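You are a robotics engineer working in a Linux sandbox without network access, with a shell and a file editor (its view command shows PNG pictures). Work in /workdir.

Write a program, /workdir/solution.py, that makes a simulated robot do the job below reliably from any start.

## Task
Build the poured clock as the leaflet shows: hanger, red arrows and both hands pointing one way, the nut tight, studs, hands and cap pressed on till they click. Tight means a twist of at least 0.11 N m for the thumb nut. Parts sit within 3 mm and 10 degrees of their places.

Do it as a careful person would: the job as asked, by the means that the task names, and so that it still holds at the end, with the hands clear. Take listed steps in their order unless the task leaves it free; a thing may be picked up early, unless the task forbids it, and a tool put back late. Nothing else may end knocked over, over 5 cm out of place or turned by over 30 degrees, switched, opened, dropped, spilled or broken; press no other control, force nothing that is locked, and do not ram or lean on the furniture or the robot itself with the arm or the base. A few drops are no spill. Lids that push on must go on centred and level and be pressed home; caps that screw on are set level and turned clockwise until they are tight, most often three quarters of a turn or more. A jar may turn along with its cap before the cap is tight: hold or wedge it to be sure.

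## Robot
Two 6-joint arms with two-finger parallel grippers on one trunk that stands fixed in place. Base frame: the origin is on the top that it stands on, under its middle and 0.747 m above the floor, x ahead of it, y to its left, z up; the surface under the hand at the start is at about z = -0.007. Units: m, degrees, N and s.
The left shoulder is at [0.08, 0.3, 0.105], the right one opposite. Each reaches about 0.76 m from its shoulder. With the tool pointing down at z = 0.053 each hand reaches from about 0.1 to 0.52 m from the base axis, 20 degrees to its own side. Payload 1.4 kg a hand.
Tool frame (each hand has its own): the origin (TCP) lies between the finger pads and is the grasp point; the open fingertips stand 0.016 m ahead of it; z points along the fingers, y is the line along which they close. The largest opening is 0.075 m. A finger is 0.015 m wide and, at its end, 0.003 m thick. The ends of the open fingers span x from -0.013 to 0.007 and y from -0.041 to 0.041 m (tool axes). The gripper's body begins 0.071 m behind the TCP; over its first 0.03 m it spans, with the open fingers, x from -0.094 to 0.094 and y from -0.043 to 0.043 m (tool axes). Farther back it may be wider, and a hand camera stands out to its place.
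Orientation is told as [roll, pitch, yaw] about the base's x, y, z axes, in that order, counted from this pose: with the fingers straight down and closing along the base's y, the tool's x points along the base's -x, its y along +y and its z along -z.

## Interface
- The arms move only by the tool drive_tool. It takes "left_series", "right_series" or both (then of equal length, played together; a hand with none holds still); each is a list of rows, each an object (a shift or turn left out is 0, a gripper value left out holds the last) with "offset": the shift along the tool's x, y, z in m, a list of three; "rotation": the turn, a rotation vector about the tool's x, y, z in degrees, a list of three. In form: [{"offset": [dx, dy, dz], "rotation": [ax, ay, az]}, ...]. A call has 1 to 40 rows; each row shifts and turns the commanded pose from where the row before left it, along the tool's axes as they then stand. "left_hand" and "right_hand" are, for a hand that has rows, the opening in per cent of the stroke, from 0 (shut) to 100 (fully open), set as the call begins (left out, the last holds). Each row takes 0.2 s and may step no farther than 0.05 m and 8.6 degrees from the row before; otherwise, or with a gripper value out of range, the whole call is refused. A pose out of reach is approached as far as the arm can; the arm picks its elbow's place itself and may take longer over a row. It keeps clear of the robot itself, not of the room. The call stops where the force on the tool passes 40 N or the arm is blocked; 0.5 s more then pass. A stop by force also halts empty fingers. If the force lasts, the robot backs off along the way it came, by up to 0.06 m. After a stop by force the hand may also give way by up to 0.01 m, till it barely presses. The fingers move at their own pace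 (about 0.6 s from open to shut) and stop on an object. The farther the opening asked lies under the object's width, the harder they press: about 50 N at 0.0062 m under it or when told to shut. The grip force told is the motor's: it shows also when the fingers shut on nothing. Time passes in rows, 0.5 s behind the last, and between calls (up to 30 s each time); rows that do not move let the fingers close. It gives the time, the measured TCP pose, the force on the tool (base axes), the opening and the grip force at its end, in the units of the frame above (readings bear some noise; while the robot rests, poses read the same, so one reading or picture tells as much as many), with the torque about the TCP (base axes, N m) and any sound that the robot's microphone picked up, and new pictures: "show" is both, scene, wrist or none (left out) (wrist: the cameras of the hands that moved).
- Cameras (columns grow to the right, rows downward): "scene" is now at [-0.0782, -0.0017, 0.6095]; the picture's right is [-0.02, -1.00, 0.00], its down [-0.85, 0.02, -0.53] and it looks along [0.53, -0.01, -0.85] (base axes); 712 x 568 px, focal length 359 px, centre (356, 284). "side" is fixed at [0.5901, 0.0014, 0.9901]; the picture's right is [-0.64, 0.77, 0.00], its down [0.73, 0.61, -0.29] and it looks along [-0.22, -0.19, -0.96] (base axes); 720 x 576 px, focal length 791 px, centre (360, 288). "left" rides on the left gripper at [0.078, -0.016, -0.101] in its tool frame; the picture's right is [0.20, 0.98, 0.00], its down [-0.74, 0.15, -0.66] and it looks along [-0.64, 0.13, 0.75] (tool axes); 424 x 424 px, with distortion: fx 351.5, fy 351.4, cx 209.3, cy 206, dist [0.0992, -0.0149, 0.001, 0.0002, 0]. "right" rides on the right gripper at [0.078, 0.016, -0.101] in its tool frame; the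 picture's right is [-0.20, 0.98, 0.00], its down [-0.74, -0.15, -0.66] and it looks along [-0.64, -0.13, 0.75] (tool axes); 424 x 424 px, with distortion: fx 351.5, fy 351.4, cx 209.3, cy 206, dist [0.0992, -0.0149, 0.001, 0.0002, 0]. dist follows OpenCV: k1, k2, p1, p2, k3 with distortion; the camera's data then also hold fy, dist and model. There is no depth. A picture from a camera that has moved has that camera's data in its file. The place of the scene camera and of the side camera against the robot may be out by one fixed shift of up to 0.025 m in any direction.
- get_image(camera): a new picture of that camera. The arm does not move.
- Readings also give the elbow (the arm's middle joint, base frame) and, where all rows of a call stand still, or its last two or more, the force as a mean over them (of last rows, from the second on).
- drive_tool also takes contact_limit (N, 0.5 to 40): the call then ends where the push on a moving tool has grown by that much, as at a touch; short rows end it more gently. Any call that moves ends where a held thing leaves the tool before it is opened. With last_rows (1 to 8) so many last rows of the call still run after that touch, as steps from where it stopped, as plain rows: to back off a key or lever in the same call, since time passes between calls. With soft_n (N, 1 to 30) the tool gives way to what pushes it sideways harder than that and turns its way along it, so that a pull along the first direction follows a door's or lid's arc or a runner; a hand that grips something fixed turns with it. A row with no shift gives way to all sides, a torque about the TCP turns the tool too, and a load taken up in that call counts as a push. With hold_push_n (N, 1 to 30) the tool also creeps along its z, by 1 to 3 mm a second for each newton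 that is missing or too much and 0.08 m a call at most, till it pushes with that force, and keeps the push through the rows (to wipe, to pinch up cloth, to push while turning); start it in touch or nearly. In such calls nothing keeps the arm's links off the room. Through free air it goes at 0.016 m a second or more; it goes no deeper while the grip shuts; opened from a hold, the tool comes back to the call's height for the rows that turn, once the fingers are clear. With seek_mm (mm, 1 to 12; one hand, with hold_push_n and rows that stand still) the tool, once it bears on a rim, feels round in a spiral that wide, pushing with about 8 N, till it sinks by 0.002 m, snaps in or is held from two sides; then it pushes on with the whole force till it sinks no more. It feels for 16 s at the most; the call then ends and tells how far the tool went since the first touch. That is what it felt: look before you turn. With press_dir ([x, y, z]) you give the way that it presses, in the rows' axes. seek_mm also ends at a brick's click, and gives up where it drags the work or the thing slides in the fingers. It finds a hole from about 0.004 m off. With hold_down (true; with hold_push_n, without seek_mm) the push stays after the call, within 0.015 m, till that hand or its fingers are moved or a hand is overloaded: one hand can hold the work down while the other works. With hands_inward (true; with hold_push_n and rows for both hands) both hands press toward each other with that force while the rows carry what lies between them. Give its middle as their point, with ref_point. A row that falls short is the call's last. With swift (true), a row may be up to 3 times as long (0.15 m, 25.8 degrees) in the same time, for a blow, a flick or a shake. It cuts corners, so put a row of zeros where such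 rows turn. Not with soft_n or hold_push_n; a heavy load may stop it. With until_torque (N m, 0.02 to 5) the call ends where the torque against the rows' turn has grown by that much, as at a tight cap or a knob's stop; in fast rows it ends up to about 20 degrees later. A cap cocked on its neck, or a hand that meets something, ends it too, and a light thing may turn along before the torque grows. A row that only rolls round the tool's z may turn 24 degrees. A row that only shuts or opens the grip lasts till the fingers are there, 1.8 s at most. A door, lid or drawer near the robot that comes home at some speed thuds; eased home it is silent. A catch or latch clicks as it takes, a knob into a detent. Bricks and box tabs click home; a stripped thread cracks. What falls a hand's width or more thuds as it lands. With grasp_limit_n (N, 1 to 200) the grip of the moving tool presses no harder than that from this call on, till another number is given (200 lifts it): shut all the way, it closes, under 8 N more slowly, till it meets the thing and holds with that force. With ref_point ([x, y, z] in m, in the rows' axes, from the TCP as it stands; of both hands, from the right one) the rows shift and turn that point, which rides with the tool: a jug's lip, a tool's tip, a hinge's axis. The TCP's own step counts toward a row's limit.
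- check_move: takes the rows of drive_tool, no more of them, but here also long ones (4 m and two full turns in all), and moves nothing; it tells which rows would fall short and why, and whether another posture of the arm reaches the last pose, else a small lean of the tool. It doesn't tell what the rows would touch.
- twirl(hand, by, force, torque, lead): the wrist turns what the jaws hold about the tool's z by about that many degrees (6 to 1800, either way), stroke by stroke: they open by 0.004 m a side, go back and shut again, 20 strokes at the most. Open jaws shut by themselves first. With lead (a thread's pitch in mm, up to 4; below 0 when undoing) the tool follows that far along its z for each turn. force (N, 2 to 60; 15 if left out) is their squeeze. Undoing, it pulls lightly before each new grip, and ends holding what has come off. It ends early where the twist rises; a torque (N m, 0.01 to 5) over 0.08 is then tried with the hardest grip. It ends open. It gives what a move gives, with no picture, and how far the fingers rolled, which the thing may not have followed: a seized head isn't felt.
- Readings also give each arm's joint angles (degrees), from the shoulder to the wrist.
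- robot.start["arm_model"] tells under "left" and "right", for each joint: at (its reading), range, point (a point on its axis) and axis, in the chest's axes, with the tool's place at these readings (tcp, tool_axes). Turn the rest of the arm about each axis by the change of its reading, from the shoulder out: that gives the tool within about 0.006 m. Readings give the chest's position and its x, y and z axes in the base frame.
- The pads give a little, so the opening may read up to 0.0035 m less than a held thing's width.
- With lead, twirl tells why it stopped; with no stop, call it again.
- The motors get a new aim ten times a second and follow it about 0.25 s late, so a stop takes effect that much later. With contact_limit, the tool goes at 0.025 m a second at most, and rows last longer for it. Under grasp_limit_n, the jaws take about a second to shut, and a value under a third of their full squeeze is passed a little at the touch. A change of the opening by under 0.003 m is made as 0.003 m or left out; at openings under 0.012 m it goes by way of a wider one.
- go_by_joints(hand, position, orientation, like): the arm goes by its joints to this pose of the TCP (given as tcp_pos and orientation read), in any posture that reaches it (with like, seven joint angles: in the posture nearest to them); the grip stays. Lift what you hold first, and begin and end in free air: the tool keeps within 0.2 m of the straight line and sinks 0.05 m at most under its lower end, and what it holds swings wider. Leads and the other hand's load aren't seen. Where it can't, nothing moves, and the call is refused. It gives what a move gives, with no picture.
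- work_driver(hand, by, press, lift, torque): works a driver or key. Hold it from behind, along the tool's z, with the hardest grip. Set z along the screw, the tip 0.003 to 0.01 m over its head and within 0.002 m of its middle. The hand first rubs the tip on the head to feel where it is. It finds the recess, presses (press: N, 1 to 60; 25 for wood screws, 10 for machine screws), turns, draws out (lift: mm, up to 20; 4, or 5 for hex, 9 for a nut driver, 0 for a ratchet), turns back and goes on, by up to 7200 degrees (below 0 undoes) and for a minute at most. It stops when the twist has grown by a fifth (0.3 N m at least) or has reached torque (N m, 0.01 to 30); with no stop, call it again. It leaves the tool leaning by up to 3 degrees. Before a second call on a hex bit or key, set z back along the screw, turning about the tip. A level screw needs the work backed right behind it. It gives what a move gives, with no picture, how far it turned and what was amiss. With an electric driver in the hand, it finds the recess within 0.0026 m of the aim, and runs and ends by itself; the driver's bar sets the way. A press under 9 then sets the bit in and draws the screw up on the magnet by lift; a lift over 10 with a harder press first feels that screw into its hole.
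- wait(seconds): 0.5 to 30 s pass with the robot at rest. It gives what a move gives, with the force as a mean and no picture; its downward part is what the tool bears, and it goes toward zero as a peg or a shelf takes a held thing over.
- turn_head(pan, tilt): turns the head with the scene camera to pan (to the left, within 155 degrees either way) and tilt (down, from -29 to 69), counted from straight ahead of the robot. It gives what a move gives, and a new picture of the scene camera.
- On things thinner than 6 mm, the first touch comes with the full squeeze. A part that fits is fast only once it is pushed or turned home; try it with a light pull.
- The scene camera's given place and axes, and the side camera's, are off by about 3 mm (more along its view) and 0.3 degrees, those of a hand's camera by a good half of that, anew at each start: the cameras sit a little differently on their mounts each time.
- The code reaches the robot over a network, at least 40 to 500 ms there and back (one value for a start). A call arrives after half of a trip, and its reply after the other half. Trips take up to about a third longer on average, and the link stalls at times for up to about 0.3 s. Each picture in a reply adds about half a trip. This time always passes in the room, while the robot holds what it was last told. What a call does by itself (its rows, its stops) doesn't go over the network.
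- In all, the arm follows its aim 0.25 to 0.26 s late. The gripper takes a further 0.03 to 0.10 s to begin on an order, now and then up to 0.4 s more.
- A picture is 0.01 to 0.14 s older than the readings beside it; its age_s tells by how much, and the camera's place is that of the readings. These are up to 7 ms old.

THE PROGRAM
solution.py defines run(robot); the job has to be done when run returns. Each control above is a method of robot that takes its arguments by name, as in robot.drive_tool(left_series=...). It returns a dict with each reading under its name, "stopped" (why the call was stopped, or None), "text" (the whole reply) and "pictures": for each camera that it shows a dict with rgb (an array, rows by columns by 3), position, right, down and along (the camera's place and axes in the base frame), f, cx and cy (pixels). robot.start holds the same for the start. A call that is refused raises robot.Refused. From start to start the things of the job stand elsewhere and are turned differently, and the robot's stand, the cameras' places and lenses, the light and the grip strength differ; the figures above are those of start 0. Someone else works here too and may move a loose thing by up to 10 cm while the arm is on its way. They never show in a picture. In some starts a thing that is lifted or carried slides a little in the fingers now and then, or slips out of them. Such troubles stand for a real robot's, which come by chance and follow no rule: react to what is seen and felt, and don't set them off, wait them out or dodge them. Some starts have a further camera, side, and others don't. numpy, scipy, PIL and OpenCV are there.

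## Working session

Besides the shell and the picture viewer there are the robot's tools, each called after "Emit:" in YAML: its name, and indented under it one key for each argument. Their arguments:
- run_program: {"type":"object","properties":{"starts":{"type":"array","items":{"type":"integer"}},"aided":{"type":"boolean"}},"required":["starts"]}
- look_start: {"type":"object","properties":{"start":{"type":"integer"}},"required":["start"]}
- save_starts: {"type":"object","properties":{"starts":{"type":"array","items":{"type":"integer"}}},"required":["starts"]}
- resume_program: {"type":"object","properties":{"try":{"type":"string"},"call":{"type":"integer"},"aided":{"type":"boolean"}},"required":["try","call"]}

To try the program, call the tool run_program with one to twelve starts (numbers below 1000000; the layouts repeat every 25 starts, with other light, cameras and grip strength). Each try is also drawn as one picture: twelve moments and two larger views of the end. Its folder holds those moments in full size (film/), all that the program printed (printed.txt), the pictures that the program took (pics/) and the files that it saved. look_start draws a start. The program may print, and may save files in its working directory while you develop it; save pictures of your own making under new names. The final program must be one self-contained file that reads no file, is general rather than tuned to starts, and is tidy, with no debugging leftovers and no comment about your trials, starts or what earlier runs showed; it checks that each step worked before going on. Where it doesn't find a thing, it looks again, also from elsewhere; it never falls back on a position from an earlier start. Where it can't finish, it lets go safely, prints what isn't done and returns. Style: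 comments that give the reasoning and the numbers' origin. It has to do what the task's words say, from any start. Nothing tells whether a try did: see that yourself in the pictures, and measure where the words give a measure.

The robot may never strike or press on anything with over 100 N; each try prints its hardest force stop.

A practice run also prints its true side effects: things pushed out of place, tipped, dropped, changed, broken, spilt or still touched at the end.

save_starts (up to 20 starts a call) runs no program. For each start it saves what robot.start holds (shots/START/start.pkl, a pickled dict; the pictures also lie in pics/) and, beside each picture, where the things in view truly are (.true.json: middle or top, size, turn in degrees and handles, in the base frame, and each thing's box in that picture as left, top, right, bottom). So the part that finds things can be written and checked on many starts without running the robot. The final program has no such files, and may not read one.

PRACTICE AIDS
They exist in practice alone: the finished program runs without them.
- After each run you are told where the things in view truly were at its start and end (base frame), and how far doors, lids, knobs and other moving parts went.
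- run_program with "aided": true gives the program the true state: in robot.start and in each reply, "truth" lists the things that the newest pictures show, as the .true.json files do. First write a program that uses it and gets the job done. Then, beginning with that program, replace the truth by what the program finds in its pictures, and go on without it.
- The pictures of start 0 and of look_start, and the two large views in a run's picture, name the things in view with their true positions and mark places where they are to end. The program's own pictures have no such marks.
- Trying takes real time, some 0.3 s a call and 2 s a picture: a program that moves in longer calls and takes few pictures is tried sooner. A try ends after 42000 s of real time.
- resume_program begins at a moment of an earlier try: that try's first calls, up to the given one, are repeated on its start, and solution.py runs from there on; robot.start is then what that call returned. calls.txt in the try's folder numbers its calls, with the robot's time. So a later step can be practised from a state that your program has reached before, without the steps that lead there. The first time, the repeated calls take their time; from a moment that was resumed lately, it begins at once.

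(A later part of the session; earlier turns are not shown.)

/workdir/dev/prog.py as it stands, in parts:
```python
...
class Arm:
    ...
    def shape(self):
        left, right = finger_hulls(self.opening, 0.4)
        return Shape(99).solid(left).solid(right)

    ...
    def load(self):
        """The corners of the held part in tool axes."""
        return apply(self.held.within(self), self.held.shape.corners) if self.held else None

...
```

Emit:
run_program:
  starts: [220,221,222,223,224,225,226,227,228,229]

```text
start 220: the program ran to its end; ended at 857 s after 561 calls; force stops 0; side effects: none; picture: runs/103_start220/film.png
truly, at the start (base frame, m): clock holder middle [0.445, 0.048, 0.009], turned -85.0 degrees; clock movement middle [0.215, 0.31, 0.021], turned 117.0 degrees; steel hanger middle [0.43, -0.136, 0.011], turned -89.0 degrees; rubber washer middle [0.291, -0.139, 0.012], turned -179.0 degrees; poured dial middle [0.435, 0.314, 0.03], turned -117.0 degrees; steel washer middle [0.292, -0.189, 0.012], turned -179.0 degrees; thumb nut middle [0.292, -0.239, 0.015], turned -179.0 degrees; hour stud middle [0.372, 0.165, 0.0], turned 157.0 degrees; hour stud middle [0.411, -0.319, 0.0], turned -106.0 degrees; hour stud middle [0.493, -0.118, 0.0], turned 91.0 degrees; hour hand middle [0.449, -0.201, 0.014], turned 91.0 degrees; minute hand middle [0.435, -0.251, 0.014], turned 91.0 degrees; red cap middle [0.272, 0.162, -0.001], turned 64.0 degrees; wooden puck middle [0.435, 0.314, 0.01], turned -157.0 degrees; parts board middle [0.377, -0.197, 0.005], turned -89.0 degrees; leaflet middle [0.673, 0.159, 0.125], turned -88.0 degrees
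truly, at the end (base frame, m): clock holder middle [0.445, 0.048, 0.009], turned -85.0 degrees; clock movement middle [0.433, 0.047, 0.033], turned -87.0 degrees; steel hanger middle [0.457, 0.047, 0.022], turned -89.0 degrees; rubber washer middle [0.433, 0.047, 0.024], turned -158.0 degrees; poured dial middle [0.433, 0.047, 0.028], turned -90.0 degrees; steel washer middle [0.433, 0.047, 0.032], turned -161.0 degrees; thumb nut middle [0.433, 0.047, 0.037], turned -176.0 degrees; hour stud middle [0.536, -0.093, 0.0], turned -60.0 degrees; hour stud middle [0.372, 0.165, 0.0], turned 157.0 degrees; hour stud middle [0.411, -0.319, 0.0], turned -106.0 degrees; hour stud middle [0.493, -0.118, 0.0], turned 91.0 degrees; hour hand middle [0.449, -0.201, 0.014], turned 91.0 degrees; minute hand middle [0.435, -0.251, 0.014], turned 91.0 degrees; red cap middle [0.272, 0.162, -0.001], turned 64.0 degrees; wooden puck middle [0.435, 0.314, 0.01], turned -157.0 degrees; parts board middle [0.377, -0.197, 0.005], turned -89.0 degrees
the left hand does not get to where it is sent
the left hand does not get to where it is sent
the left hand does not get to where it is sent
the left hand does not get to where it is sent
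the left hand does not get to where it is sent
the left hand does not get to where it is sent
the left hand does not get to where it is sent
the left hand does not get to where it is sent
Stopping: the thumb nut could not be put in its place.
Not done: thumb nut, stud, stud, stud, stud, hour hand, minute hand, cap

start 221: the program ran to its end; ended at 1353 s after 826 calls; force stops 0; side effects: none; picture: runs/103_start221/film.png
truly, at the start (base frame, m): clock holder middle [0.363, -0.21, 0.016], turned 162.0 degrees; clock movement middle [0.511, -0.464, 0.028], turned 104.0 degrees; steel hanger middle [0.658, -0.275, 0.018], turned -45.0 degrees; rubber washer middle [0.56, -0.373, 0.019], turned -135.0 degrees; poured dial middle [0.303, -0.004, 0.037], turned -127.0 degrees; steel washer middle [0.596, -0.409, 0.018], turned -135.0 degrees; thumb nut middle [0.631, -0.444, 0.021], turned -135.0 degrees; hour stud middle [0.594, -0.47, 0.006], turned 138.0 degrees; hour stud middle [0.759, -0.265, 0.006], turned 14.0 degrees; hour stud middle [0.738, -0.421, 0.006], turned 105.0 degrees; hour stud middle [0.553, -0.185, 0.006], turned -7.0 degrees; hour hand middle [0.717, -0.308, 0.021], turned 135.0 degrees; minute hand middle [0.742, -0.353, 0.021], turned 135.0 degrees; red cap middle [0.489, -0.279, 0.005], turned -153.0 degrees
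truly, at the end (base frame, m): clock holder middle [0.363, -0.21, 0.016], turned 162.0 degrees; clock movement middle [0.367, -0.197, 0.04], turned 162.0 degrees; steel hanger middle [0.36, -0.221, 0.029], turned 164.0 degrees; rubber washer middle [0.367, -0.198, 0.031], turned -110.0 degrees; poured dial middle [0.367, -0.198, 0.035], turned 162.0 degrees; steel washer middle [0.367, -0.198, 0.038], turned -99.0 degrees; thumb nut middle [0.367, -0.197, 0.043], turned -99.0 degrees; hour stud middle [0.424, -0.217, 0.04], turned 170.0 degrees; hour stud middle [0.385, -0.141, 0.04], turned 68.0 degrees; hour stud middle [0.31, -0.179, 0.04], turned -119.0 degrees; hour stud middle [0.348, -0.255, 0.04], turned -16.0 degrees; hour hand middle [0.362, -0.213, 0.053], turned 161.0 degrees; minute hand middle [0.358, -0.226, 0.06], turned 162.0 degrees; red cap middle [0.367, -0.197, 0.069], turned -122.0 degrees
the fingers have only the very top of the stud
The clock is built.

start 222: the program ran to its end; ended at 1320 s after 706 calls; force stops 0; side effects: none; picture: runs/103_start222/film.png
truly, at the start (base frame, m): clock holder middle [0.422, -0.221, 0.016], turned -53.0 degrees; clock movement middle [0.252, -0.262, 0.028], turned 32.0 degrees; steel hanger middle [0.454, -0.423, 0.018], turned -28.0 degrees; rubber washer middle [0.389, -0.546, 0.019], turned -118.0 degrees; poured dial middle [0.209, -0.079, 0.037], turned -71.0 degrees; steel washer middle [0.434, -0.57, 0.018], turned -118.0 degrees; thumb nut middle [0.478, -0.593, 0.021], turned -118.0 degrees; hour stud middle [0.322, -0.347, 0.006], turned 0.0 degrees; hour stud middle [0.571, -0.541, 0.006], turned 49.0 degrees; hour stud middle [0.638, -0.579, 0.006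], turned 174.0 degrees; hour stud middle [0.36, -0.484, 0.006], turned -15.0 degrees; hour hand middle [0.52, -0.438, 0.02], turned 152.0 degrees; minute hand middle [0.558, -0.474, 0.02], turned 152.0 degrees; parts board middle [0.482, -0.499, 0.012], turned -28.0 degrees; wooden puck middle [0.209, -0.079, 0.017], turned -111.0 degrees
truly, at the end (base frame, m): clock holder middle [0.422, -0.221, 0.016], turned -53.0 degrees; clock movement middle [0.412, -0.229, 0.04], turned -52.0 degrees; steel hanger middle [0.432, -0.215, 0.029], turned -52.0 degrees; rubber washer middle [0.413, -0.229, 0.031], turned -75.0 degrees; poured dial middle [0.412, -0.228, 0.035], turned -56.0 degrees; thumb nut middle [0.412, -0.229, 0.043], turned -78.0 degrees; hour stud middle [0.363, -0.262, 0.04], turned 15.0 degrees; hour stud middle [0.379, -0.179, 0.04], turned -66.0 degrees; hour hand middle [0.425, -0.219, 0.053], turned -53.0 degrees; minute hand middle [0.436, -0.211, 0.06], turned -52.0 degrees; wooden puck middle [0.209, -0.079, 0.017], turned -111.0 degrees
the right arm stopped: stopped in row 9 (right hand): the held thing left the tool; the commanded pose is now the measured one
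the movement has left the fingers
the movement is not seen where it should be
no hand can take the stud
The clock is built.

start 223: the program ran to its end; ended at 1143 s after 824 calls; force stops 0; side effects: none; picture: runs/103_start223/film.png
truly, at the start (base frame, m): clock holder middle [0.204, 0.092, 0.014], turned 126.0 degrees; clock movement middle [0.215, -0.202, 0.026], turned -38.0 degrees; steel hanger middle [0.391, -0.296, 0.016], turned -92.0 degrees; rubber washer middle [0.252, -0.292, 0.017], turned 178.0 degrees; poured dial middle [0.408, 0.194, 0.035], turned -153.0 degrees; steel washer middle [0.251, -0.342, 0.016], turned 178.0 degrees; thumb nut middle [0.249, -0.392, 0.019], turned 178.0 degrees; hour stud middle [0.168, -0.283, 0.004], turned 148.0 degrees; hour stud middle [0.462, -0.376, 0.004], turned 91.0 degrees; hour stud middle [0.182, -0.407, 0.004], turned 6.0 degrees; hour stud middle [0.345, -0.486, 0.004], turned 125.0 degrees; hour hand middle [0.407, -0.362, 0.018], turned 88.0 degrees; minute hand middle [0.391, -0.411, 0.018], turned 88.0 degrees; red cap middle [0.302, -0.209, 0.003], turned 98.0 degrees; wooden puck middle [0.408, 0.194, 0.015], turned 167.0 degrees; parts board middle [0.335, -0.354, 0.01], turned -92.0 degrees
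truly, at the end (base frame, m): clock holder middle [0.204, 0.092, 0.014], turned 126.0 degrees; clock movement middle [0.215, 0.1, 0.038], turned 126.0 degrees; rubber washer middle [0.215, 0.1, 0.029], turned -106.0 degrees; poured dial middle [0.215, 0.1, 0.033], turned 128.0 degrees; steel washer middle [0.215, 0.1, 0.036], turned -95.0 degrees; thumb nut middle [0.215, 0.1, 0.041], turned -123.0 degrees; hour stud middle [0.167, 0.063, 0.038], turned -175.0 degrees; hour stud middle [0.178, 0.148, 0.038], turned -171.0 degrees; hour stud middle [0.262, 0.137, 0.038], turned 144.0 degrees; hour stud middle [0.251, 0.052, 0.038], turned -136.0 degrees; hour hand middle [0.202, 0.09, 0.051], turned 128.0 degrees; minute hand middle [0.191, 0.082, 0.058], turned 127.0 degrees; red cap middle [0.215, 0.1, 0.067], turned -15.0 degrees; parts board middle [0.335, -0.354, 0.01], turned -92.0 degrees; wooden puck middle [0.408, 0.195, 0.015], turned 167.0 degrees
The clock is built.

start 224: the program ran to its end; ended at 910 s after 624 calls; force stops 0; side effects: none; picture: runs/103_start224/film.png
truly, at the start (base frame, m): clock holder middle [0.33, 0.068, 0.008], turned -89.0 degrees; clock movement middle [0.178, 0.04, 0.02], turned -99.0 degrees; steel hanger middle [0.302, -0.122, 0.011], turned -97.0 degrees; rubber washer middle [0.164, -0.105, 0.011], turned 173.0 degrees; poured dial middle [0.354, 0.282, 0.029], turned -139.0 degrees; steel washer middle [0.158, -0.155, 0.011], turned 173.0 degrees; thumb nut middle [0.152, -0.205, 0.014], turned 173.0 degrees; hour stud middle [0.474, -0.12, -0.001], turned -106.0 degrees; hour stud middle [0.445, -0.015, -0.001], turned -25.0 degrees; hour stud middle [0.089, 0.036, -0.001],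 turned -79.0 degrees; hour hand middle [0.312, -0.188, 0.013], turned 83.0 degrees; minute hand middle [0.292, -0.236, 0.013], turned 83.0 degrees; red cap middle [0.209, 0.26, -0.002], turned -178.0 degrees; wooden puck middle [0.354, 0.282, 0.009], turned -179.0 degrees; parts board middle [0.241, -0.175, 0.004], turned -97.0 degrees; leaflet middle [0.6, 0.053, 0.125], turned -88.0 degrees
truly, at the end (base frame, m): clock holder middle [0.33, 0.068, 0.008], turned -89.0 degrees; clock movement middle [0.318, 0.067, 0.032], turned -89.0 degrees; steel hanger middle [0.342, 0.065, 0.021], turned -95.0 degrees; rubber washer middle [0.318, 0.067, 0.024], turned -158.0 degrees; poured dial middle [0.319, 0.066, 0.027], turned -93.0 degrees; steel washer middle [0.318, 0.067, 0.031], turned -161.0 degrees; thumb nut middle [0.318, 0.067, 0.036], turned -40.0 degrees; hour stud middle [0.378, 0.063, 0.032], turned -67.0 degrees; hour stud middle [0.316, 0.006, 0.032], turned -16.0 degrees; hour stud middle [0.321, 0.126, 0.032], turned -72.0 degrees; hour hand middle [0.334, 0.067, 0.046], turned -88.0 degrees; minute hand middle [0.348, 0.067, 0.053], turned -89.0 degrees; red cap middle [0.318, 0.067, 0.062], turned 124.0 degrees; wooden puck middle [0.354, 0.281, 0.009], turned -179.0 degrees; parts board middle [0.241, -0.175, 0.004], turned -97.0 degrees
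The clock is built.

start 225: the program ran to its end; ended at 1318 s after 678 calls; force stops 0; side effects: none; picture: runs/103_start225/film.png
truly, at the start (base frame, m): clock holder middle [0.371, 0.011, 0.016], turned -53.0 degrees; clock movement middle [0.315, -0.196, 0.028], turned -53.0 degrees; steel hanger middle [0.57, -0.124, 0.018], turned -48.0 degrees; rubber washer middle [0.467, -0.217, 0.019], turned -138.0 degrees; poured dial middle [0.213, -0.055, 0.037], turned -116.0 degrees; steel washer middle [0.5, -0.254, 0.018], turned -138.0 degrees; thumb nut middle [0.534, -0.291, 0.021], turned -138.0 degrees; hour stud middle [0.638, -0.319, 0.006], turned 139.0 degrees; hour stud middle [0.446, -0.341, 0.006], turned 168.0 degrees; hour stud middle [0.555, -0.325, 0.014], turned 13.0 degrees; hour stud middle [0.401, -0.176, 0.006], turned 38.0 degrees; hour hand middle [0.627, -0.16, 0.021], turned 132.0 degrees; minute hand middle [0.65, -0.207, 0.021], turned 132.0 degrees; red cap middle [0.269, -0.144, 0.005], turned -133.0 degrees; parts board middle [0.57, -0.205, 0.012], turned -48.0 degrees; leaflet middle [0.591, 0.107, 0.132], turned -43.0 degrees
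truly, at the end (base frame, m): clock holder middle [0.371, 0.011, 0.016], turned -53.0 degrees; clock movement middle [0.361, 0.003, 0.04], turned -53.0 degrees; steel hanger middle [0.38, 0.018, 0.029], turned -50.0 degrees; rubber washer middle [0.361, 0.003, 0.031], turned -108.0 degrees; poured dial middle [0.36, 0.003, 0.035], turned -54.0 degrees; steel washer middle [0.361, 0.003, 0.038], turned -98.0 degrees; thumb nut middle [0.361, 0.003, 0.043], turned -101.0 degrees; hour stud middle [0.409, 0.038, 0.04], turned -175.0 degrees; hour stud middle [0.396, -0.046, 0.04], turned -147.0 degrees; hour stud middle [0.325, 0.051, 0.04], turned 69.0 degrees; hour stud middle [0.312, -0.033, 0.04], turned 65.0 degrees; hour hand middle [0.374, 0.012, 0.053], turned -53.0 degrees; minute hand middle [0.385, 0.021, 0.06], turned -54.0 degrees; red cap middle [0.361, 0.003, 0.069], turned -14.0 degrees; wooden puck middle [0.213, -0.054, 0.017], turned -156.0 degrees
the movement is not seen where it should be
The clock is built.

start 226: the program ran to its end; ended at 1069 s after 774 calls; force stops 0; side effects: none; picture: runs/103_start226/film.png
truly, at the start (base frame, m): clock holder middle [0.33, 0.126, 0.015], turned -28.0 degrees; clock movement middle [0.136, 0.09, 0.027], turned 42.0 degrees; steel hanger middle [0.27, -0.088, 0.018], turned -80.0 degrees; rubber washer middle [0.133, -0.111, 0.018], turned -170.0 degrees; poured dial middle [0.252, 0.389, 0.036], turned -116.0 degrees; steel washer middle [0.142, -0.161, 0.018], turned -170.0 degrees; thumb nut middle [0.15, -0.21, 0.021], turned -170.0 degrees; hour stud middle [0.448, -0.043, 0.006], turned 27.0 degrees; hour stud middle [0.345, -0.11, 0.005], turned -81.0 degrees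; hour stud middle [0.153, 0.012, 0.006], turned -6.0 degrees; hour stud middle [0.233, -0.287, 0.006], turned -136.0 degrees; hour hand middle [0.299, -0.149, 0.02], turned 100.0 degrees; minute hand middle [0.293, -0.201, 0.02], turned 100.0 degrees; red cap middle [0.135, 0.195, 0.005], turned 170.0 degrees; wooden puck middle [0.252, 0.389, 0.016], turned -156.0 degrees; leaflet middle [0.568, 0.141, 0.132], turned -84.0 degrees
truly, at the end (base frame, m): clock holder middle [0.33, 0.126, 0.015], turned -28.0 degrees; clock movement middle [0.324, 0.114, 0.039], turned -27.0 degrees; steel hanger middle [0.334, 0.136, 0.028], turned -27.0 degrees; rubber washer middle [0.323, 0.114, 0.031], turned -131.0 degrees; poured dial middle [0.324, 0.114, 0.034], turned -31.0 degrees; steel washer middle [0.324, 0.114, 0.038], turned -100.0 degrees; thumb nut middle [0.324, 0.114, 0.043], turned -17.0 degrees; hour stud middle [0.293, 0.062, 0.039], turned 77.0 degrees; hour stud middle [0.375, 0.083, 0.039], turned -48.0 degrees; hour stud middle [0.355, 0.165, 0.039], turned 43.0 degrees; hour stud middle [0.272, 0.145, 0.039], turned -37.0 degrees; hour hand middle [0.331, 0.129, 0.053], turned -26.0 degrees; minute hand middle [0.337, 0.141, 0.06], turned -27.0 degrees; red cap middle [0.324, 0.114, 0.069], turned 162.0 degrees; wooden puck middle [0.252, 0.389, 0.016], turned -156.0 degrees; parts board middle [0.227, -0.156, 0.011], turned -80.0 degrees
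The clock is built.

start 227: the program ran to its end; ended at 1160 s after 581 calls; force stops 0; side effects: none; picture: runs/103_start227/film.png
truly, at the start (base frame, m): clock holder middle [0.374, 0.186, 0.012], turned -81.0 degrees; clock movement middle [0.369, -0.073, 0.024], turned 43.0 degrees; steel hanger middle [0.565, 0.213, 0.015], turned 11.0 degrees; rubber washer middle [0.591, 0.077, 0.015], turned -79.0 degrees; poured dial middle [0.169, 0.132, 0.033], turned -37.0 degrees; steel washer middle [0.64, 0.086, 0.015], turned -79.0 degrees; thumb nut middle [0.69, 0.096, 0.018], turned -79.0 degrees; hour stud middle [0.487, -0.077, 0.003], turned 150.0 degrees; hour stud middle [0.503, 0.037, 0.003], turned 2.0 degrees; hour stud middle [0.657, 0.323, 0.003], turned -91.0 degrees; hour stud middle [0.502, 0.182, 0.003], turned 177.0 degrees; hour hand middle [0.626, 0.243, 0.017], turned -169.0 degrees; minute hand middle [0.677, 0.239, 0.017], turned -169.0 degrees; red cap middle [0.374, 0.041, 0.002], turned 62.0 degrees; leaflet middle [0.407, 0.416, 0.129], turned 6.0 degrees; parts board middle [0.634, 0.172, 0.008], turned 11.0 degrees
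truly, at the end (base frame, m): clock holder middle [0.374, 0.186, 0.012], turned -81.0 degrees; clock movement middle [0.361, 0.183, 0.036], turned -81.0 degrees; steel hanger middle [0.384, 0.187, 0.025], turned -80.0 degrees; rubber washer middle [0.361, 0.183, 0.028], turned -87.0 degrees; poured dial middle [0.361, 0.183, 0.031], turned -84.0 degrees; steel washer middle [0.361, 0.183, 0.035], turned -90.0 degrees; thumb nut middle [0.361, 0.183, 0.04], turned -102.0 degrees; hour stud middle [0.301, 0.177, 0.036], turned -174.0 degrees; hour stud middle [0.367, 0.124, 0.036], turned -1.0 degrees; hour stud middle [0.42, 0.19, 0.036], turned -115.0 degrees; hour stud middle [0.354, 0.243, 0.036], turned -176.0 degrees; hour hand middle [0.377, 0.186, 0.05], turned -82.0 degrees; minute hand middle [0.391, 0.188, 0.057], turned -81.0 degrees; red cap middle [0.361, 0.183, 0.066], turned 81.0 degrees; leaflet middle [0.407, 0.416, 0.129], turned 6.0 degrees; wooden puck middle [0.169, 0.131, 0.013], turned -77.0 degrees
the movement is not seen where it should be
The clock is built.

start 228: the program ran to its end; ended at 1193 s after 627 calls; force stops 0; side effects: none; picture: runs/103_start228/film.png
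truly, at the start (base frame, m): clock holder middle [0.32, -0.21, 0.013], turned -42.0 degrees; clock movement middle [0.096, -0.11, 0.025], turned 154.0 degrees; steel hanger middle [0.549, -0.205, 0.015], turned -52.0 degrees; rubber washer middle [0.44, -0.291, 0.016], turned -142.0 degrees; poured dial middle [0.206, -0.007, 0.034], turned -69.0 degrees; steel washer middle [0.471, -0.331, 0.015], turned -142.0 degrees; thumb nut middle [0.502, -0.37, 0.018], turned -142.0 degrees; hour stud middle [0.58, -0.136, 0.003], turned -84.0 degrees; hour stud middle [0.484, -0.109, 0.003], turned 158.0 degrees; hour stud middle [0.481, -0.435, 0.003], turned 32.0 degrees; hour hand middle [0.603, -0.246, 0.017], turned 128.0 degrees; minute hand middle [0.623, -0.293, 0.017], turned 128.0 degrees; parts board middle [0.544, -0.286, 0.009], turned -52.0 degrees; wooden puck middle [0.206, -0.007, 0.014], turned -109.0 degrees; leaflet middle [0.553, 0.095, 0.129], turned -38.0 degrees
truly, at the end (base frame, m): clock holder middle [0.32, -0.21, 0.013], turned -42.0 degrees; clock movement middle [0.312, -0.22, 0.037], turned -42.0 degrees; steel hanger middle [0.328, -0.202, 0.026], turned -42.0 degrees; rubber washer middle [0.311, -0.22, 0.028], turned -125.0 degrees; poured dial middle [0.311, -0.219, 0.032], turned -43.0 degrees; steel washer middle [0.312, -0.22, 0.035], turned -127.0 degrees; thumb nut middle [0.312, -0.22, 0.04], turned -119.0 degrees; hour stud middle [0.353, -0.175, 0.037], turned -88.0 degrees; hour stud middle [0.355, -0.26, 0.037], turned 145.0 degrees; hour stud middle [0.27, -0.262, 0.037], turned 128.0 degrees; hour stud middle [0.268, -0.178, 0.037], turned 39.0 degrees; hour hand middle [0.323, -0.208, 0.05], turned -43.0 degrees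; minute hand middle [0.332, -0.197, 0.057], turned -43.0 degrees; red cap middle [0.312, -0.22, 0.066], turned -94.0 degrees
The clock is built.

start 229: the program ran to its end; ended at 1101 s after 676 calls; force stops 0; side effects: none; picture: runs/103_start229/film.png
truly, at the start (base frame, m): clock holder middle [0.433, 0.012, 0.009], turned 174.0 degrees; clock movement middle [0.156, -0.083, 0.021], turned -154.0 degrees; steel hanger middle [0.386, -0.158, 0.011], turned -89.0 degrees; rubber washer middle [0.247, -0.16, 0.012], turned -179.0 degrees; poured dial middle [0.353, 0.291, 0.03], turned -117.0 degrees; steel washer middle [0.248, -0.21, 0.011], turned -179.0 degrees; thumb nut middle [0.249, -0.26, 0.014], turned -179.0 degrees; hour stud middle [0.471, -0.222, -0.001], turned 35.0 degrees; hour stud middle [0.273, -0.068, -0.001], turned -65.0 degrees; hour stud middle [0.452, -0.15, -0.001], turned -73.0 degrees; hour stud middle [0.173, -0.196, -0.001], turned -27.0 degrees; hour hand middle [0.405, -0.222, 0.013], turned 91.0 degrees; minute hand middle [0.393, -0.272, 0.013], turned 91.0 degrees; red cap middle [0.104, 0.137, -0.002], turned 164.0 degrees; parts board middle [0.334, -0.219, 0.005], turned -89.0 degrees; leaflet middle [0.656, 0.073, 0.125], turned -97.0 degrees
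truly, at the end (base frame, m): clock holder middle [0.433, 0.012, 0.009], turned 174.0 degrees; clock movement middle [0.434, 0.024, 0.033], turned 174.0 degrees; steel hanger middle [0.429, 0.001, 0.022], turned 169.0 degrees; rubber washer middle [0.434, 0.024, 0.024], turned -154.0 degrees; poured dial middle [0.433, 0.023, 0.028], turned 172.0 degrees; steel washer middle [0.433, 0.023, 0.031], turned -153.0 degrees; thumb nut middle [0.434, 0.024, 0.036], turned -126.0 degrees; hour stud middle [0.493, 0.014, 0.032], turned -45.0 degrees; hour stud middle [0.374, 0.032, 0.032], turned -43.0 degrees; hour stud middle [0.425, -0.036, 0.032], turned -40.0 degrees; hour stud middle [0.442, 0.082, 0.033], turned 16.0 degrees; hour hand middle [0.432, 0.007, 0.046], turned 174.0 degrees; minute hand middle [0.431, -0.007, 0.053], turned 175.0 degrees; red cap middle [0.434, 0.024, 0.062], turned -42.0 degrees; wooden puck middle [0.353, 0.291, 0.01], turned -157.0 degrees; parts board middle [0.334, -0.219, 0.005], turned -89.0 degrees
the stud is not seen where it should be
The clock is built.
```

```bash
cd /workdir/dev; ls ../runs/103_start222/film; ./E <<'X'
import cv2,glob,numpy as np
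ims=[]
for r in ('103_start222','103_start224','103_start223'):
    fs=sorted(glob.glob(f'/workdir/runs/{r}/pics/*.png'))
    ims.append(np.hstack([cv2.resize(cv2.imread(f),(380,380)) for f in (fs[-14],fs[-5],fs[-1])]))
cv2.imwrite('/workdir/v/a.png',np.vstack(ims))
X
tail -60 ../runs/103_start220/calls.txt | cut -c1-200 | head -40
```

```text
00_0s.png
01_47s.png
02_109s.png
03_191s.png
04_294s.png
05_418s.png
06_447s.png
07_530s.png
08_661s.png
09_873s.png
10_1072s.png
11_1320s.png
502 782.8 s drive_tool
503 784.3 s drive_tool
504 784.5 s get_image
505 786.1 s drive_tool
506 786.2 s get_image
507 788.0 s drive_tool
508 788.1 s get_image
509 793.4 s drive_tool
510 793.5 s get_image
511 796.3 s drive_tool
512 800.9 s drive_tool
513 801.0 s get_image
514 802.9 s drive_tool
515 803.0 s get_image
516 804.6 s drive_tool
517 804.7 s get_image
518 806.1 s drive_tool
519 806.2 s get_image
520 807.7 s drive_tool
521 807.8 s get_image
522 809.3 s drive_tool
523 809.4 s get_image
524 810.9 s drive_tool
525 811.0 s get_image
526 812.5 s drive_tool
527 812.6 s get_image
528 814.0 s drive_tool
529 816.7 s drive_tool
530 817.9 s drive_tool
531 819.5 s drive_tool
532 819.6 s get_image
533 821.2 s drive_tool
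534 821.3 s get_image
535 823.1 s drive_tool
536 823.2 s get_image
537 828.5 s drive_tool
538 828.6 s get_image
539 831.5 s drive_tool
540 836.1 s drive_tool
541 836.2 s get_image
```

View /workdir/v/a.png

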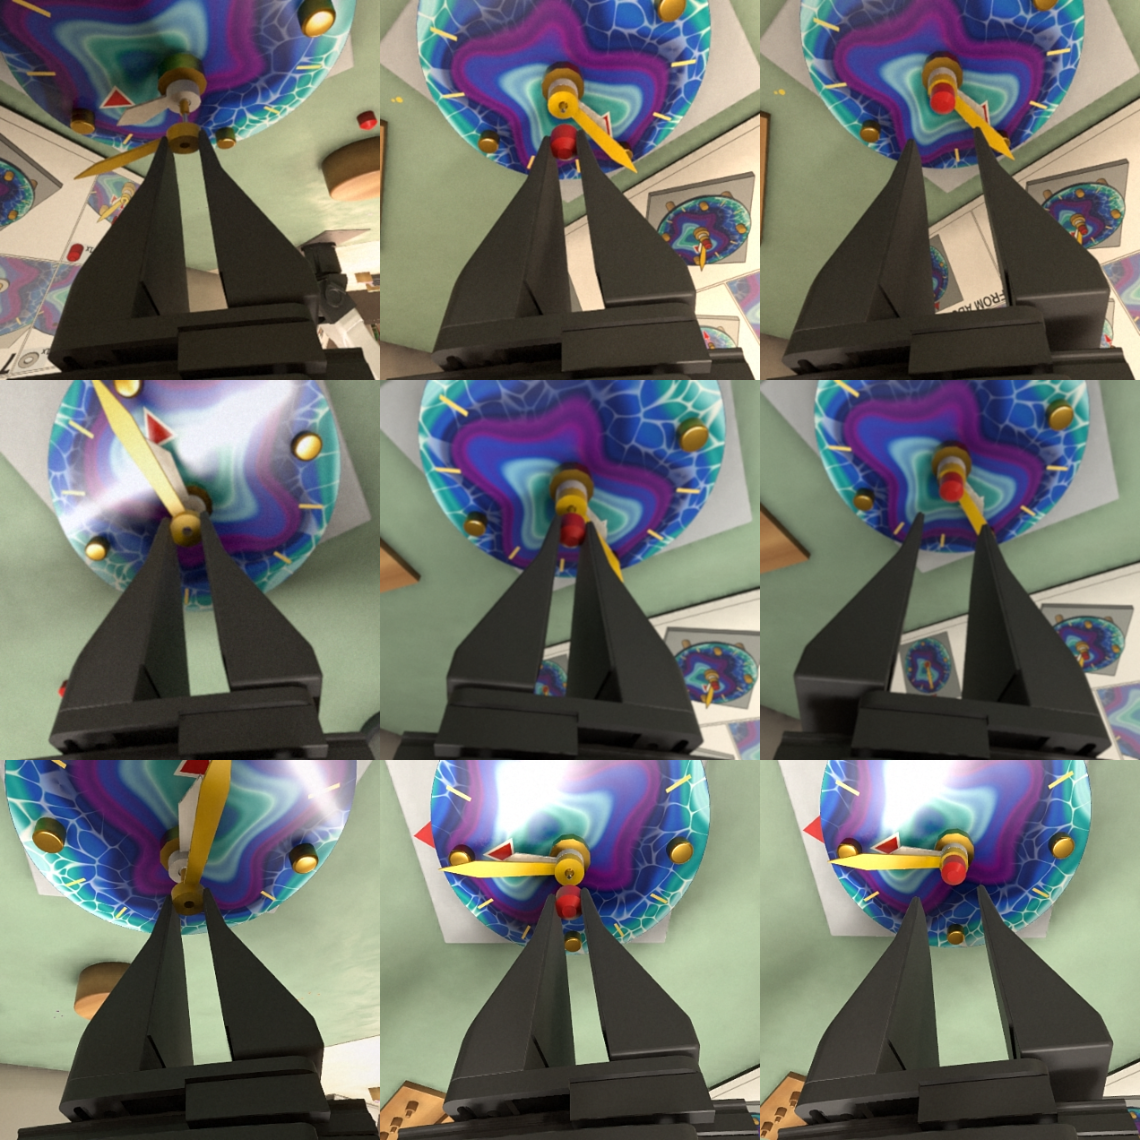

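```bash
cd /workdir/dev; ./E <<'X'
import cv2,glob,numpy as np
ims=[]
for r in ('103_start222','103_start224'):
    im=cv2.imread(f'/workdir/runs/{r}/film.png');print(im.shape)
    ims.append(im[int(im.shape[0]*0.52):])
cv2.imwrite('/workdir/v/a.png',np.vstack(ims))
X
ls ../runs/103_start220/pics | tail -100 | grep png | tr '\n' ' '; cat ../runs/103_start220/pics/525_left.json
```

```text
(1000, 1280, 3)
(1000, 1280, 3)
485_left.png 487_left.png 492_left.png 495_left.png 497_left.png 499_left.png 502_left.png 504_left.png 506_left.png 508_left.png 510_left.png 512_left.png 514_left.png 516_left.png 521_left.png 523_left.png 526_left.png 528_left.png 531_left.png 533_left.png 535_left.png 537_left.png 539_left.png 541_left.png 543_left.png 545_left.png 550_left.png 552_left.png 554_left.png 557_left.png 560_left.png 562_left.png 564_left.png 566_left.png 568_left.png 570_left.png 572_left.png 574_left.png 579_left.png 581_left.png 583_left.png 585_left.png 589_left.png 591_left.png 593_left.png 595_left.png 597_left.png 599_left.png 601_left.png 603_left.png cat: ../runs/103_start220/pics/525_left.json: No such file or directory
```

View /workdir/v/a.png

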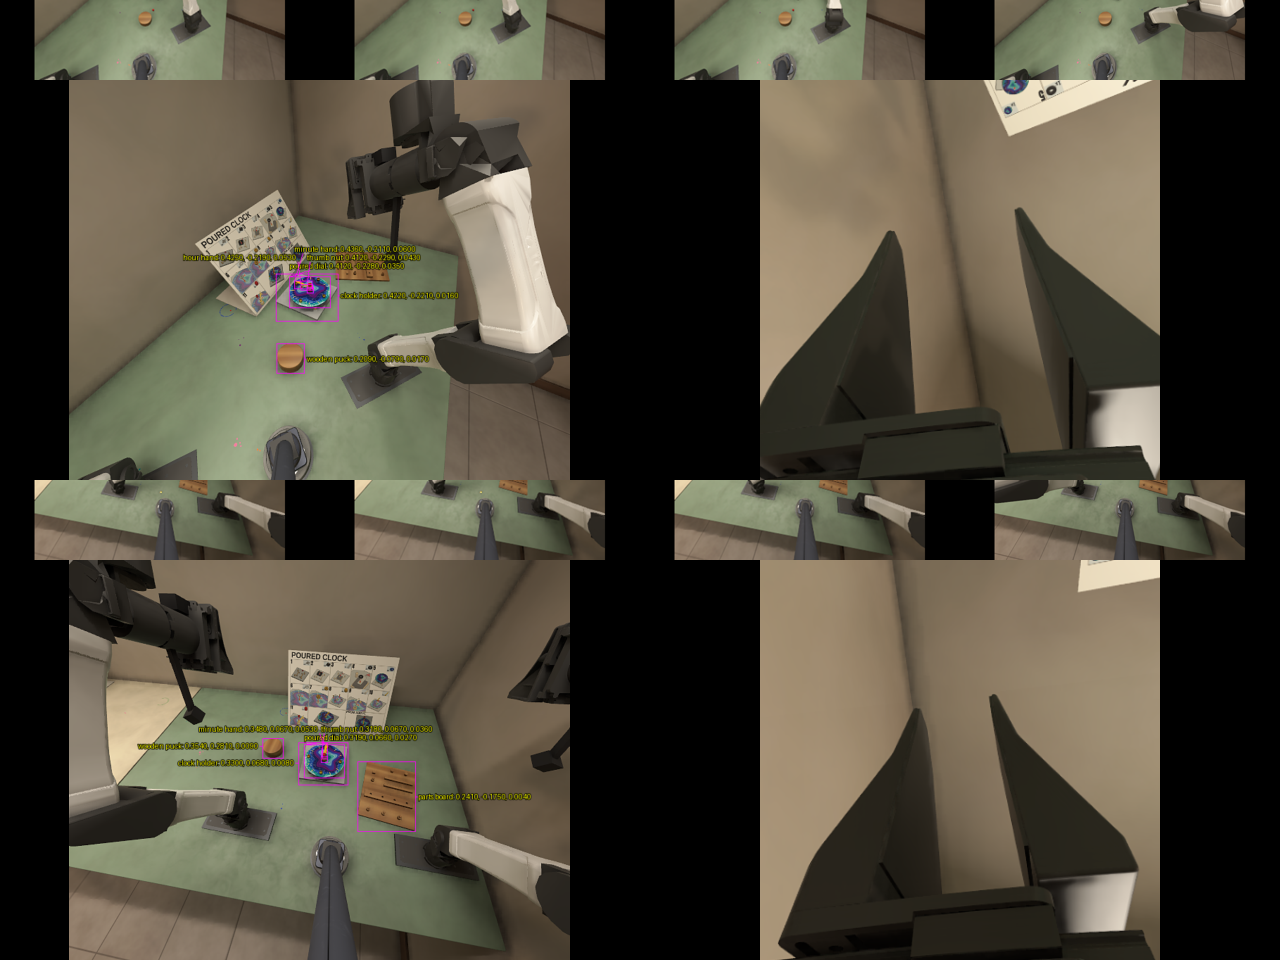

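```bash
cd /workdir/dev; ./E <<'X'
import cv2,glob,json,numpy as np
fs=sorted(glob.glob('/workdir/runs/103_start224/pics/*.png'))
a=[cv2.resize(cv2.imread(fs[k]),(380,380)) for k in (-29,-23,-11,-6)]
b=[cv2.resize(cv2.imread(f'/workdir/runs/103_start220/pics/{k}_left.png'),(380,380)) for k in (560,562,574,579)]
cv2.imwrite('/workdir/v/a.png',np.vstack([np.hstack(a),np.hstack(b)]))
for f in sorted(glob.glob('/workdir/runs/103_start220/pics/*.json'))[-140:]:
    d=json.load(open(f)); n=f.split('/')[-1]
    if 'scene' in n: continue
    side=1 if 'left' in n else -1
    R=np.transpose([d['right'],d['down'],d['along']]);M=np.transpose([[0.203*side,0.979,0],[-0.739,0.153*side,-0.656],[-0.6426,0.133*side,0.7545]])
    T=R@M.T; p=np.array(d['position'])*1000-T@[78,-16*side,-101]
    if int(n[:3])<425: print(n,p.round(1),T[:,2].round(2),round(np.degrees(np.arctan2(T[1,0],T[0,0]))))
X
```

```text
213_left.json [347.   46.4  74.1] [ 0.99 -0.09 -0.11] -95
216_left.json [347.5  46.6  69.6] [ 0.99 -0.09 -0.13] -95
224_left.json [313.1  53.9 121.9] [ 0.99 -0.08 -0.14] -95
228_left.json [431.8  33.8  90.9] [ 0.1  -0.09 -0.99] 143
230_left.json [419.8  44.8  54.9] [ 0.02 -0.03 -1.  ] 143
232_left.json [427.2  40.6  55.8] [ 0.04 -0.04 -1.  ] 143
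234_left.json [429.9  39.1  53.8] [ 0.05 -0.05 -1.  ] 143
236_left.json [429.1  38.6  50.8] [ 0.05 -0.05 -1.  ] 143
238_left.json [428.3  38.5  50.9] [ 0.06 -0.05 -1.  ] 143
240_left.json [428.8  38.1  52.9] [ 0.06 -0.05 -1.  ] 143
242_left.json [428.8  37.8  52.9] [ 0.06 -0.05 -1.  ] 143
248_left.json [392.5  56.4 148.7] [ 0.17 -0.12 -0.98] 147
250_left.json [392.5  56.5 148.6] [ 0.17 -0.12 -0.98] 147
252_left.json [398.5  84.8 162.8] [ 0.07 -0.34 -0.94] 156
257_right.json [ 292.2 -191.5   50. ] [ 0.35  0.13 -0.93] -156
260_right.json [ 292.5 -190.3   30.7] [ 0.34  0.13 -0.93] -156
262_right.json [ 292.5 -190.1   20.9] [ 0.34  0.14 -0.93] -156
265_right.json [ 293.5 -190.3   53.9] [ 0.35  0.14 -0.93] -156
267_right.json [436.3  43.   92.4] [ 0.26  0.27 -0.93] -133
269_right.json [434.8  42.7  75. ] [ 0.25  0.27 -0.93] -133
271_right.json [434.3  43.2  75.9] [ 0.25  0.27 -0.93] -132
273_right.json [434.7  44.5  79.1] [ 0.26  0.27 -0.93] -132
275_right.json [433.6  44.4  71.1] [ 0.26  0.27 -0.93] -132
278_right.json [433.1  44.   63.2] [ 0.26  0.27 -0.93] -132
280_right.json [433.9  44.3  56.5] [ 0.26  0.27 -0.93] -132
282_right.json [434.9  44.6  55.2] [ 0.26  0.28 -0.92] -132
284_right.json [433.3  42.3  47.5] [ 0.25  0.26 -0.93] -132
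287_right.json [434.6  41.9 112.4] [ 0.26  0.27 -0.93] -132
290_right.json [ 295.  -239.3   56.3] [ 0.37  0.07 -0.93] -166
292_right.json [ 293.  -240.8   34.1] [ 0.36  0.07 -0.93] -166
294_right.json [ 293.2 -240.7   24.1] [ 0.36  0.07 -0.93] -166
297_right.json [ 292.9 -239.9   56. ] [ 0.35  0.07 -0.93] -166
299_right.json [434.4  43.5  97.8] [ 0.25  0.27 -0.93] -132
301_right.json [434.3  42.8  80.1] [ 0.25  0.27 -0.93] -133
303_right.json [433.8  43.8  68.4] [ 0.25  0.27 -0.93] -133
305_right.json [434.6  44.4  59.3] [ 0.25  0.27 -0.93] -133
308_right.json [434.8  43.9  58.8] [ 0.25  0.28 -0.93] -133
310_right.json [433.1  41.5  53.6] [ 0.25  0.26 -0.93] -133
313_right.json [431.2  38.9 103. ] [ 0.23  0.24 -0.94] -133
318_left.json [431.8  36.1  99.4] [ 0.08 -0.06 -0.99] -103
321_left.json [430.7  36.5  63.1] [ 0.07 -0.05 -1.  ] -103
323_left.json [430.   35.8  62.1] [ 0.07 -0.06 -1.  ] -103
332_left.json [429.5  36.9  65.8] [ 0.06 -0.05 -1.  ] -103
334_left.json [430.1  36.9  61.5] [ 0.07 -0.05 -1.  ] -103
343_left.json [429.3  36.3  65.9] [ 0.07 -0.05 -1.  ] -103
345_left.json [429.4  36.4  60.7] [ 0.07 -0.05 -1.  ] -103
354_left.json [429.7  37.9  65.8] [ 0.07 -0.05 -1.  ] -103
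356_left.json [429.5  36.4  60.2] [ 0.07 -0.06 -1.  ] -103
366_left.json [430.1  36.9  65.5] [ 0.07 -0.05 -1.  ] -103
368_left.json [429.9  36.6  59.6] [ 0.07 -0.06 -1.  ] -103
377_left.json [430.1  37.1  64.7] [ 0.07 -0.05 -1.  ] -103
379_left.json [429.3  37.2  57.9] [ 0.07 -0.05 -1.  ] -103
388_left.json [429.2  37.5  64.2] [ 0.07 -0.05 -1.  ] -103
390_left.json [427.7  36.9  55.7] [ 0.06 -0.05 -1.  ] -103
392_left.json [429.4  36.1  59.1] [ 0.07 -0.06 -1.  ] -103
401_left.json [429.5  37.2  65.9] [ 0.07 -0.06 -1.  ] -103
403_left.json [429.2  36.1  58.8] [ 0.07 -0.06 -1.  ] -103
412_left.json [430.   36.6  64.1] [ 0.07 -0.06 -1.  ] -103
415_left.json [440.8  29.1  93.1] [ 0.13 -0.11 -0.99] 143
417_left.json [413.4  46.8  53.2] [-0.01 -0.02 -1.  ] 142
419_left.json [420.3  42.3  54.7] [ 0.02 -0.03 -1.  ] 142
421_left.json [423.7  38.9  53.5] [ 0.03 -0.04 -1.  ] 142
423_left.json [424.6  39.2  51.7] [ 0.04 -0.04 -1.  ] 142
```

View /workdir/v/a.png

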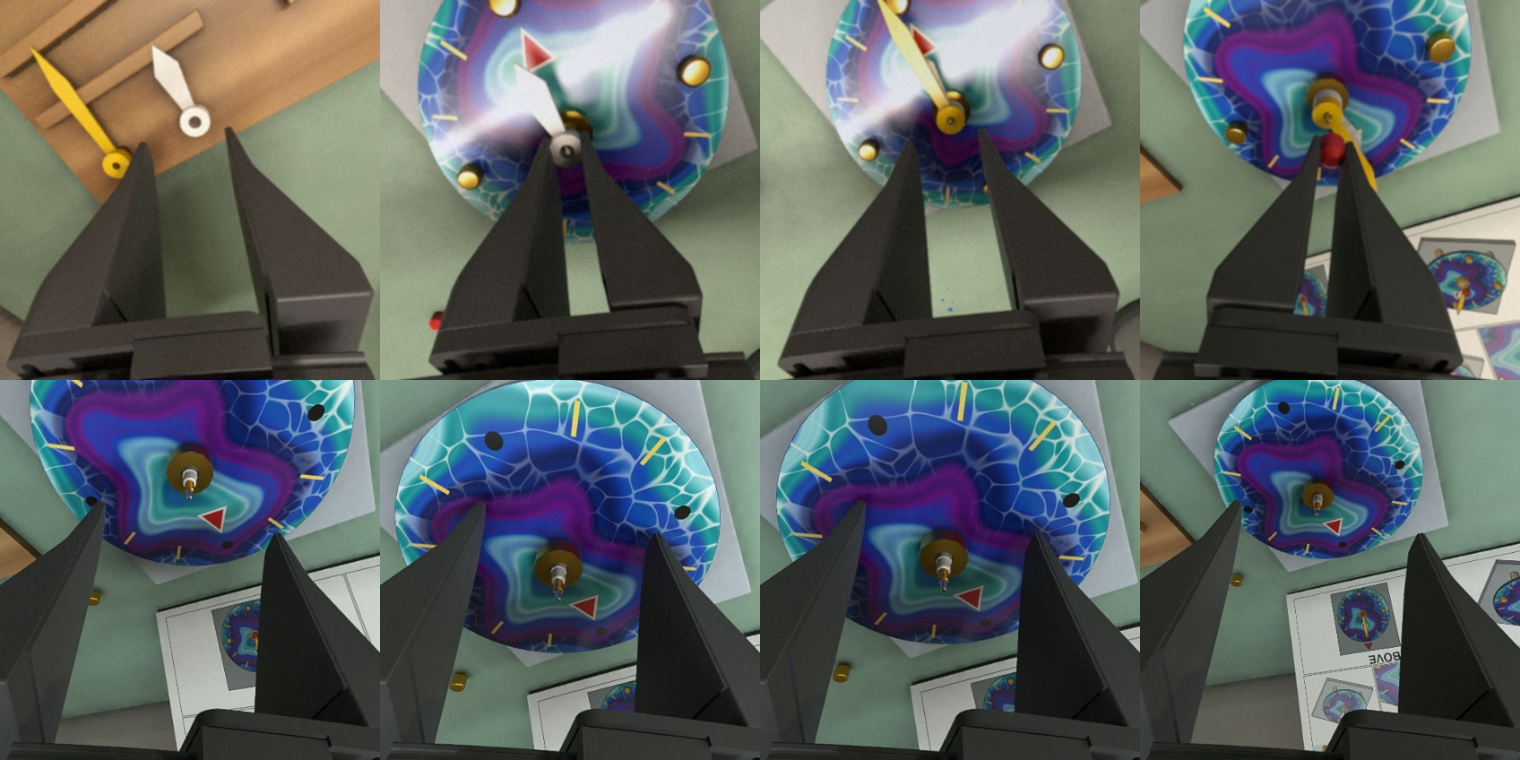

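```bash
cd /workdir/runs; grep -l leant */log.txt | wc -l; grep -h -B1 -A5 leant 09[4-9]*/log.txt 10*/log.txt | grep -v "^   p" | cut -c1-330 | head -50; grep -n "leant" ../src/*.py; grep -n "def log_move" -A12 ../dev/hooks.py; grep -n "RANGES\b" ../src/a_base.py; grep -n "def joints_for" -A42 ../src/a_base.py | cut -d- -f2-
```

```text
2
../src/e_arm.py:106:        self.leant = any(self.name in key and "leant" in key for key in reply)
../src/e_arm.py:172:        """Poses that lie just beyond the stretched arm are leant about the fingertips, by
../src/j_handling.py:50:            if arm.leant:
27:def log_move(arm,n,options,r):
28-    if DEV.save:
29-        with open('moves.pkl','ab') as f: pickle.dump(dict(n=DEV.robot.n,rows=n,side=arm.side,aim=arm.aim,slack=arm.slack,cmd=joints_for(arm.side,arm.command),q=arm.joints,F=r[arm.name+'_ft_force'],T=r[arm.name+'_wrist_torque'],trim=arm.trim,t=r['time'],stopped=r['stopped']),f)
30-    o={k:v for k,v in options.items() if k!='show'}
31-    log(f"  c{DEV.robot.n} {arm.name[0]} {n}r at",arm.pose[:3,3].round(1),'lag',(arm.command[:3,3]-arm.reading[:3,3]).round(1),'F',np.array(r[arm.name+'_ft_force']).round(0),f'op {arm.opening:.1f}',o or '',r['stopped'] or '',extras(r) or '')
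32-class Proxy:
33-    def __init__(s,r): s.r=r;s.start=r.start;s.Refused=r.Refused;s.n=0;s.data={};s.note(r.start)
34-    def __reduce__(s): return (the_robot,())
35-    def note(s,r):
36-        for p in (r.get('pictures') or {}).values(): s.data[id(p['rgb'])]=p
37-        while len(s.data)>12: s.data.pop(next(iter(s.data)))
38-        if r.get('truth'): DEV.truth=r['truth']
39-    def __getattr__(s,k):
106:RANGES = DEG * np.array([[-148, -88, 2, -88, -88, -118], [148, 118, 175, 88, 88, 118]])
141:    room = np.minimum(joints - RANGES[0], RANGES[1] - joints).min(-1)
121:def joints_for(side, tool):
    """Closed-form joint angles with the elbow up; NaN where a pose is out of reach."""
    wrist = tool[..., :3, 3] - tool[..., :3, :3] @ TCP - LINKS[0][0] - [0, side * ARM_Y, 0]
    swivel = np.arctan2(wrist[..., 1], wrist[..., 0])
    hand = turn(Z, -swivel) @ tool
    pitch = np.arctan2(hand[..., 0, 2], hand[..., 2, 2]) % (2 * np.pi)
    out = norm(wrist[..., :2], axis=-1) - 20 - 74 * np.sin(pitch)
    up = wrist[..., 2] - 74 * np.cos(pitch)
    upper, fore = 264, np.hypot(245, 60)
    cosine = (out ** 2 + up ** 2 - upper ** 2 - fore ** 2) / (2 * upper * fore)
    bend = np.arccos(np.where(abs(cosine) < 1.004, np.clip(cosine, -1, 1), np.nan))
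    shoulder = np.arctan2(out, up) - np.arctan2(fore * np.sin(bend), upper + fore * cosine)
    elbow = bend + STRAIGHT
    return np.stack([swivel, shoulder, elbow, pitch - shoulder - elbow,
                     np.arcsin(np.clip(-hand[..., 1, 2], -1, 1)),
                     np.arctan2(hand[..., 1, 0], hand[..., 1, 1])], -1)


def joint_room(joints):
    """How far the joint nearest to its end stop is from it; negative if out of reach."""
    room = np.minimum(joints - RANGES[0], RANGES[1] - joints).min(-1)
    return np.nan_to_num(room, nan=-1.0)
```

```bash
cd /workdir/dev; ./E <<'X'
import cv2,glob,json,numpy as np
fs=sorted(glob.glob('/workdir/runs/103_start224/pics/*.png'))
a=[cv2.resize(cv2.imread(fs[k]),(250,250)) for k in range(-66,-29,4)]
cv2.imwrite('/workdir/v/a.png',np.vstack([np.hstack(a[:5]),np.hstack(a[5:10])]))
X
```

```text
(no output)
```

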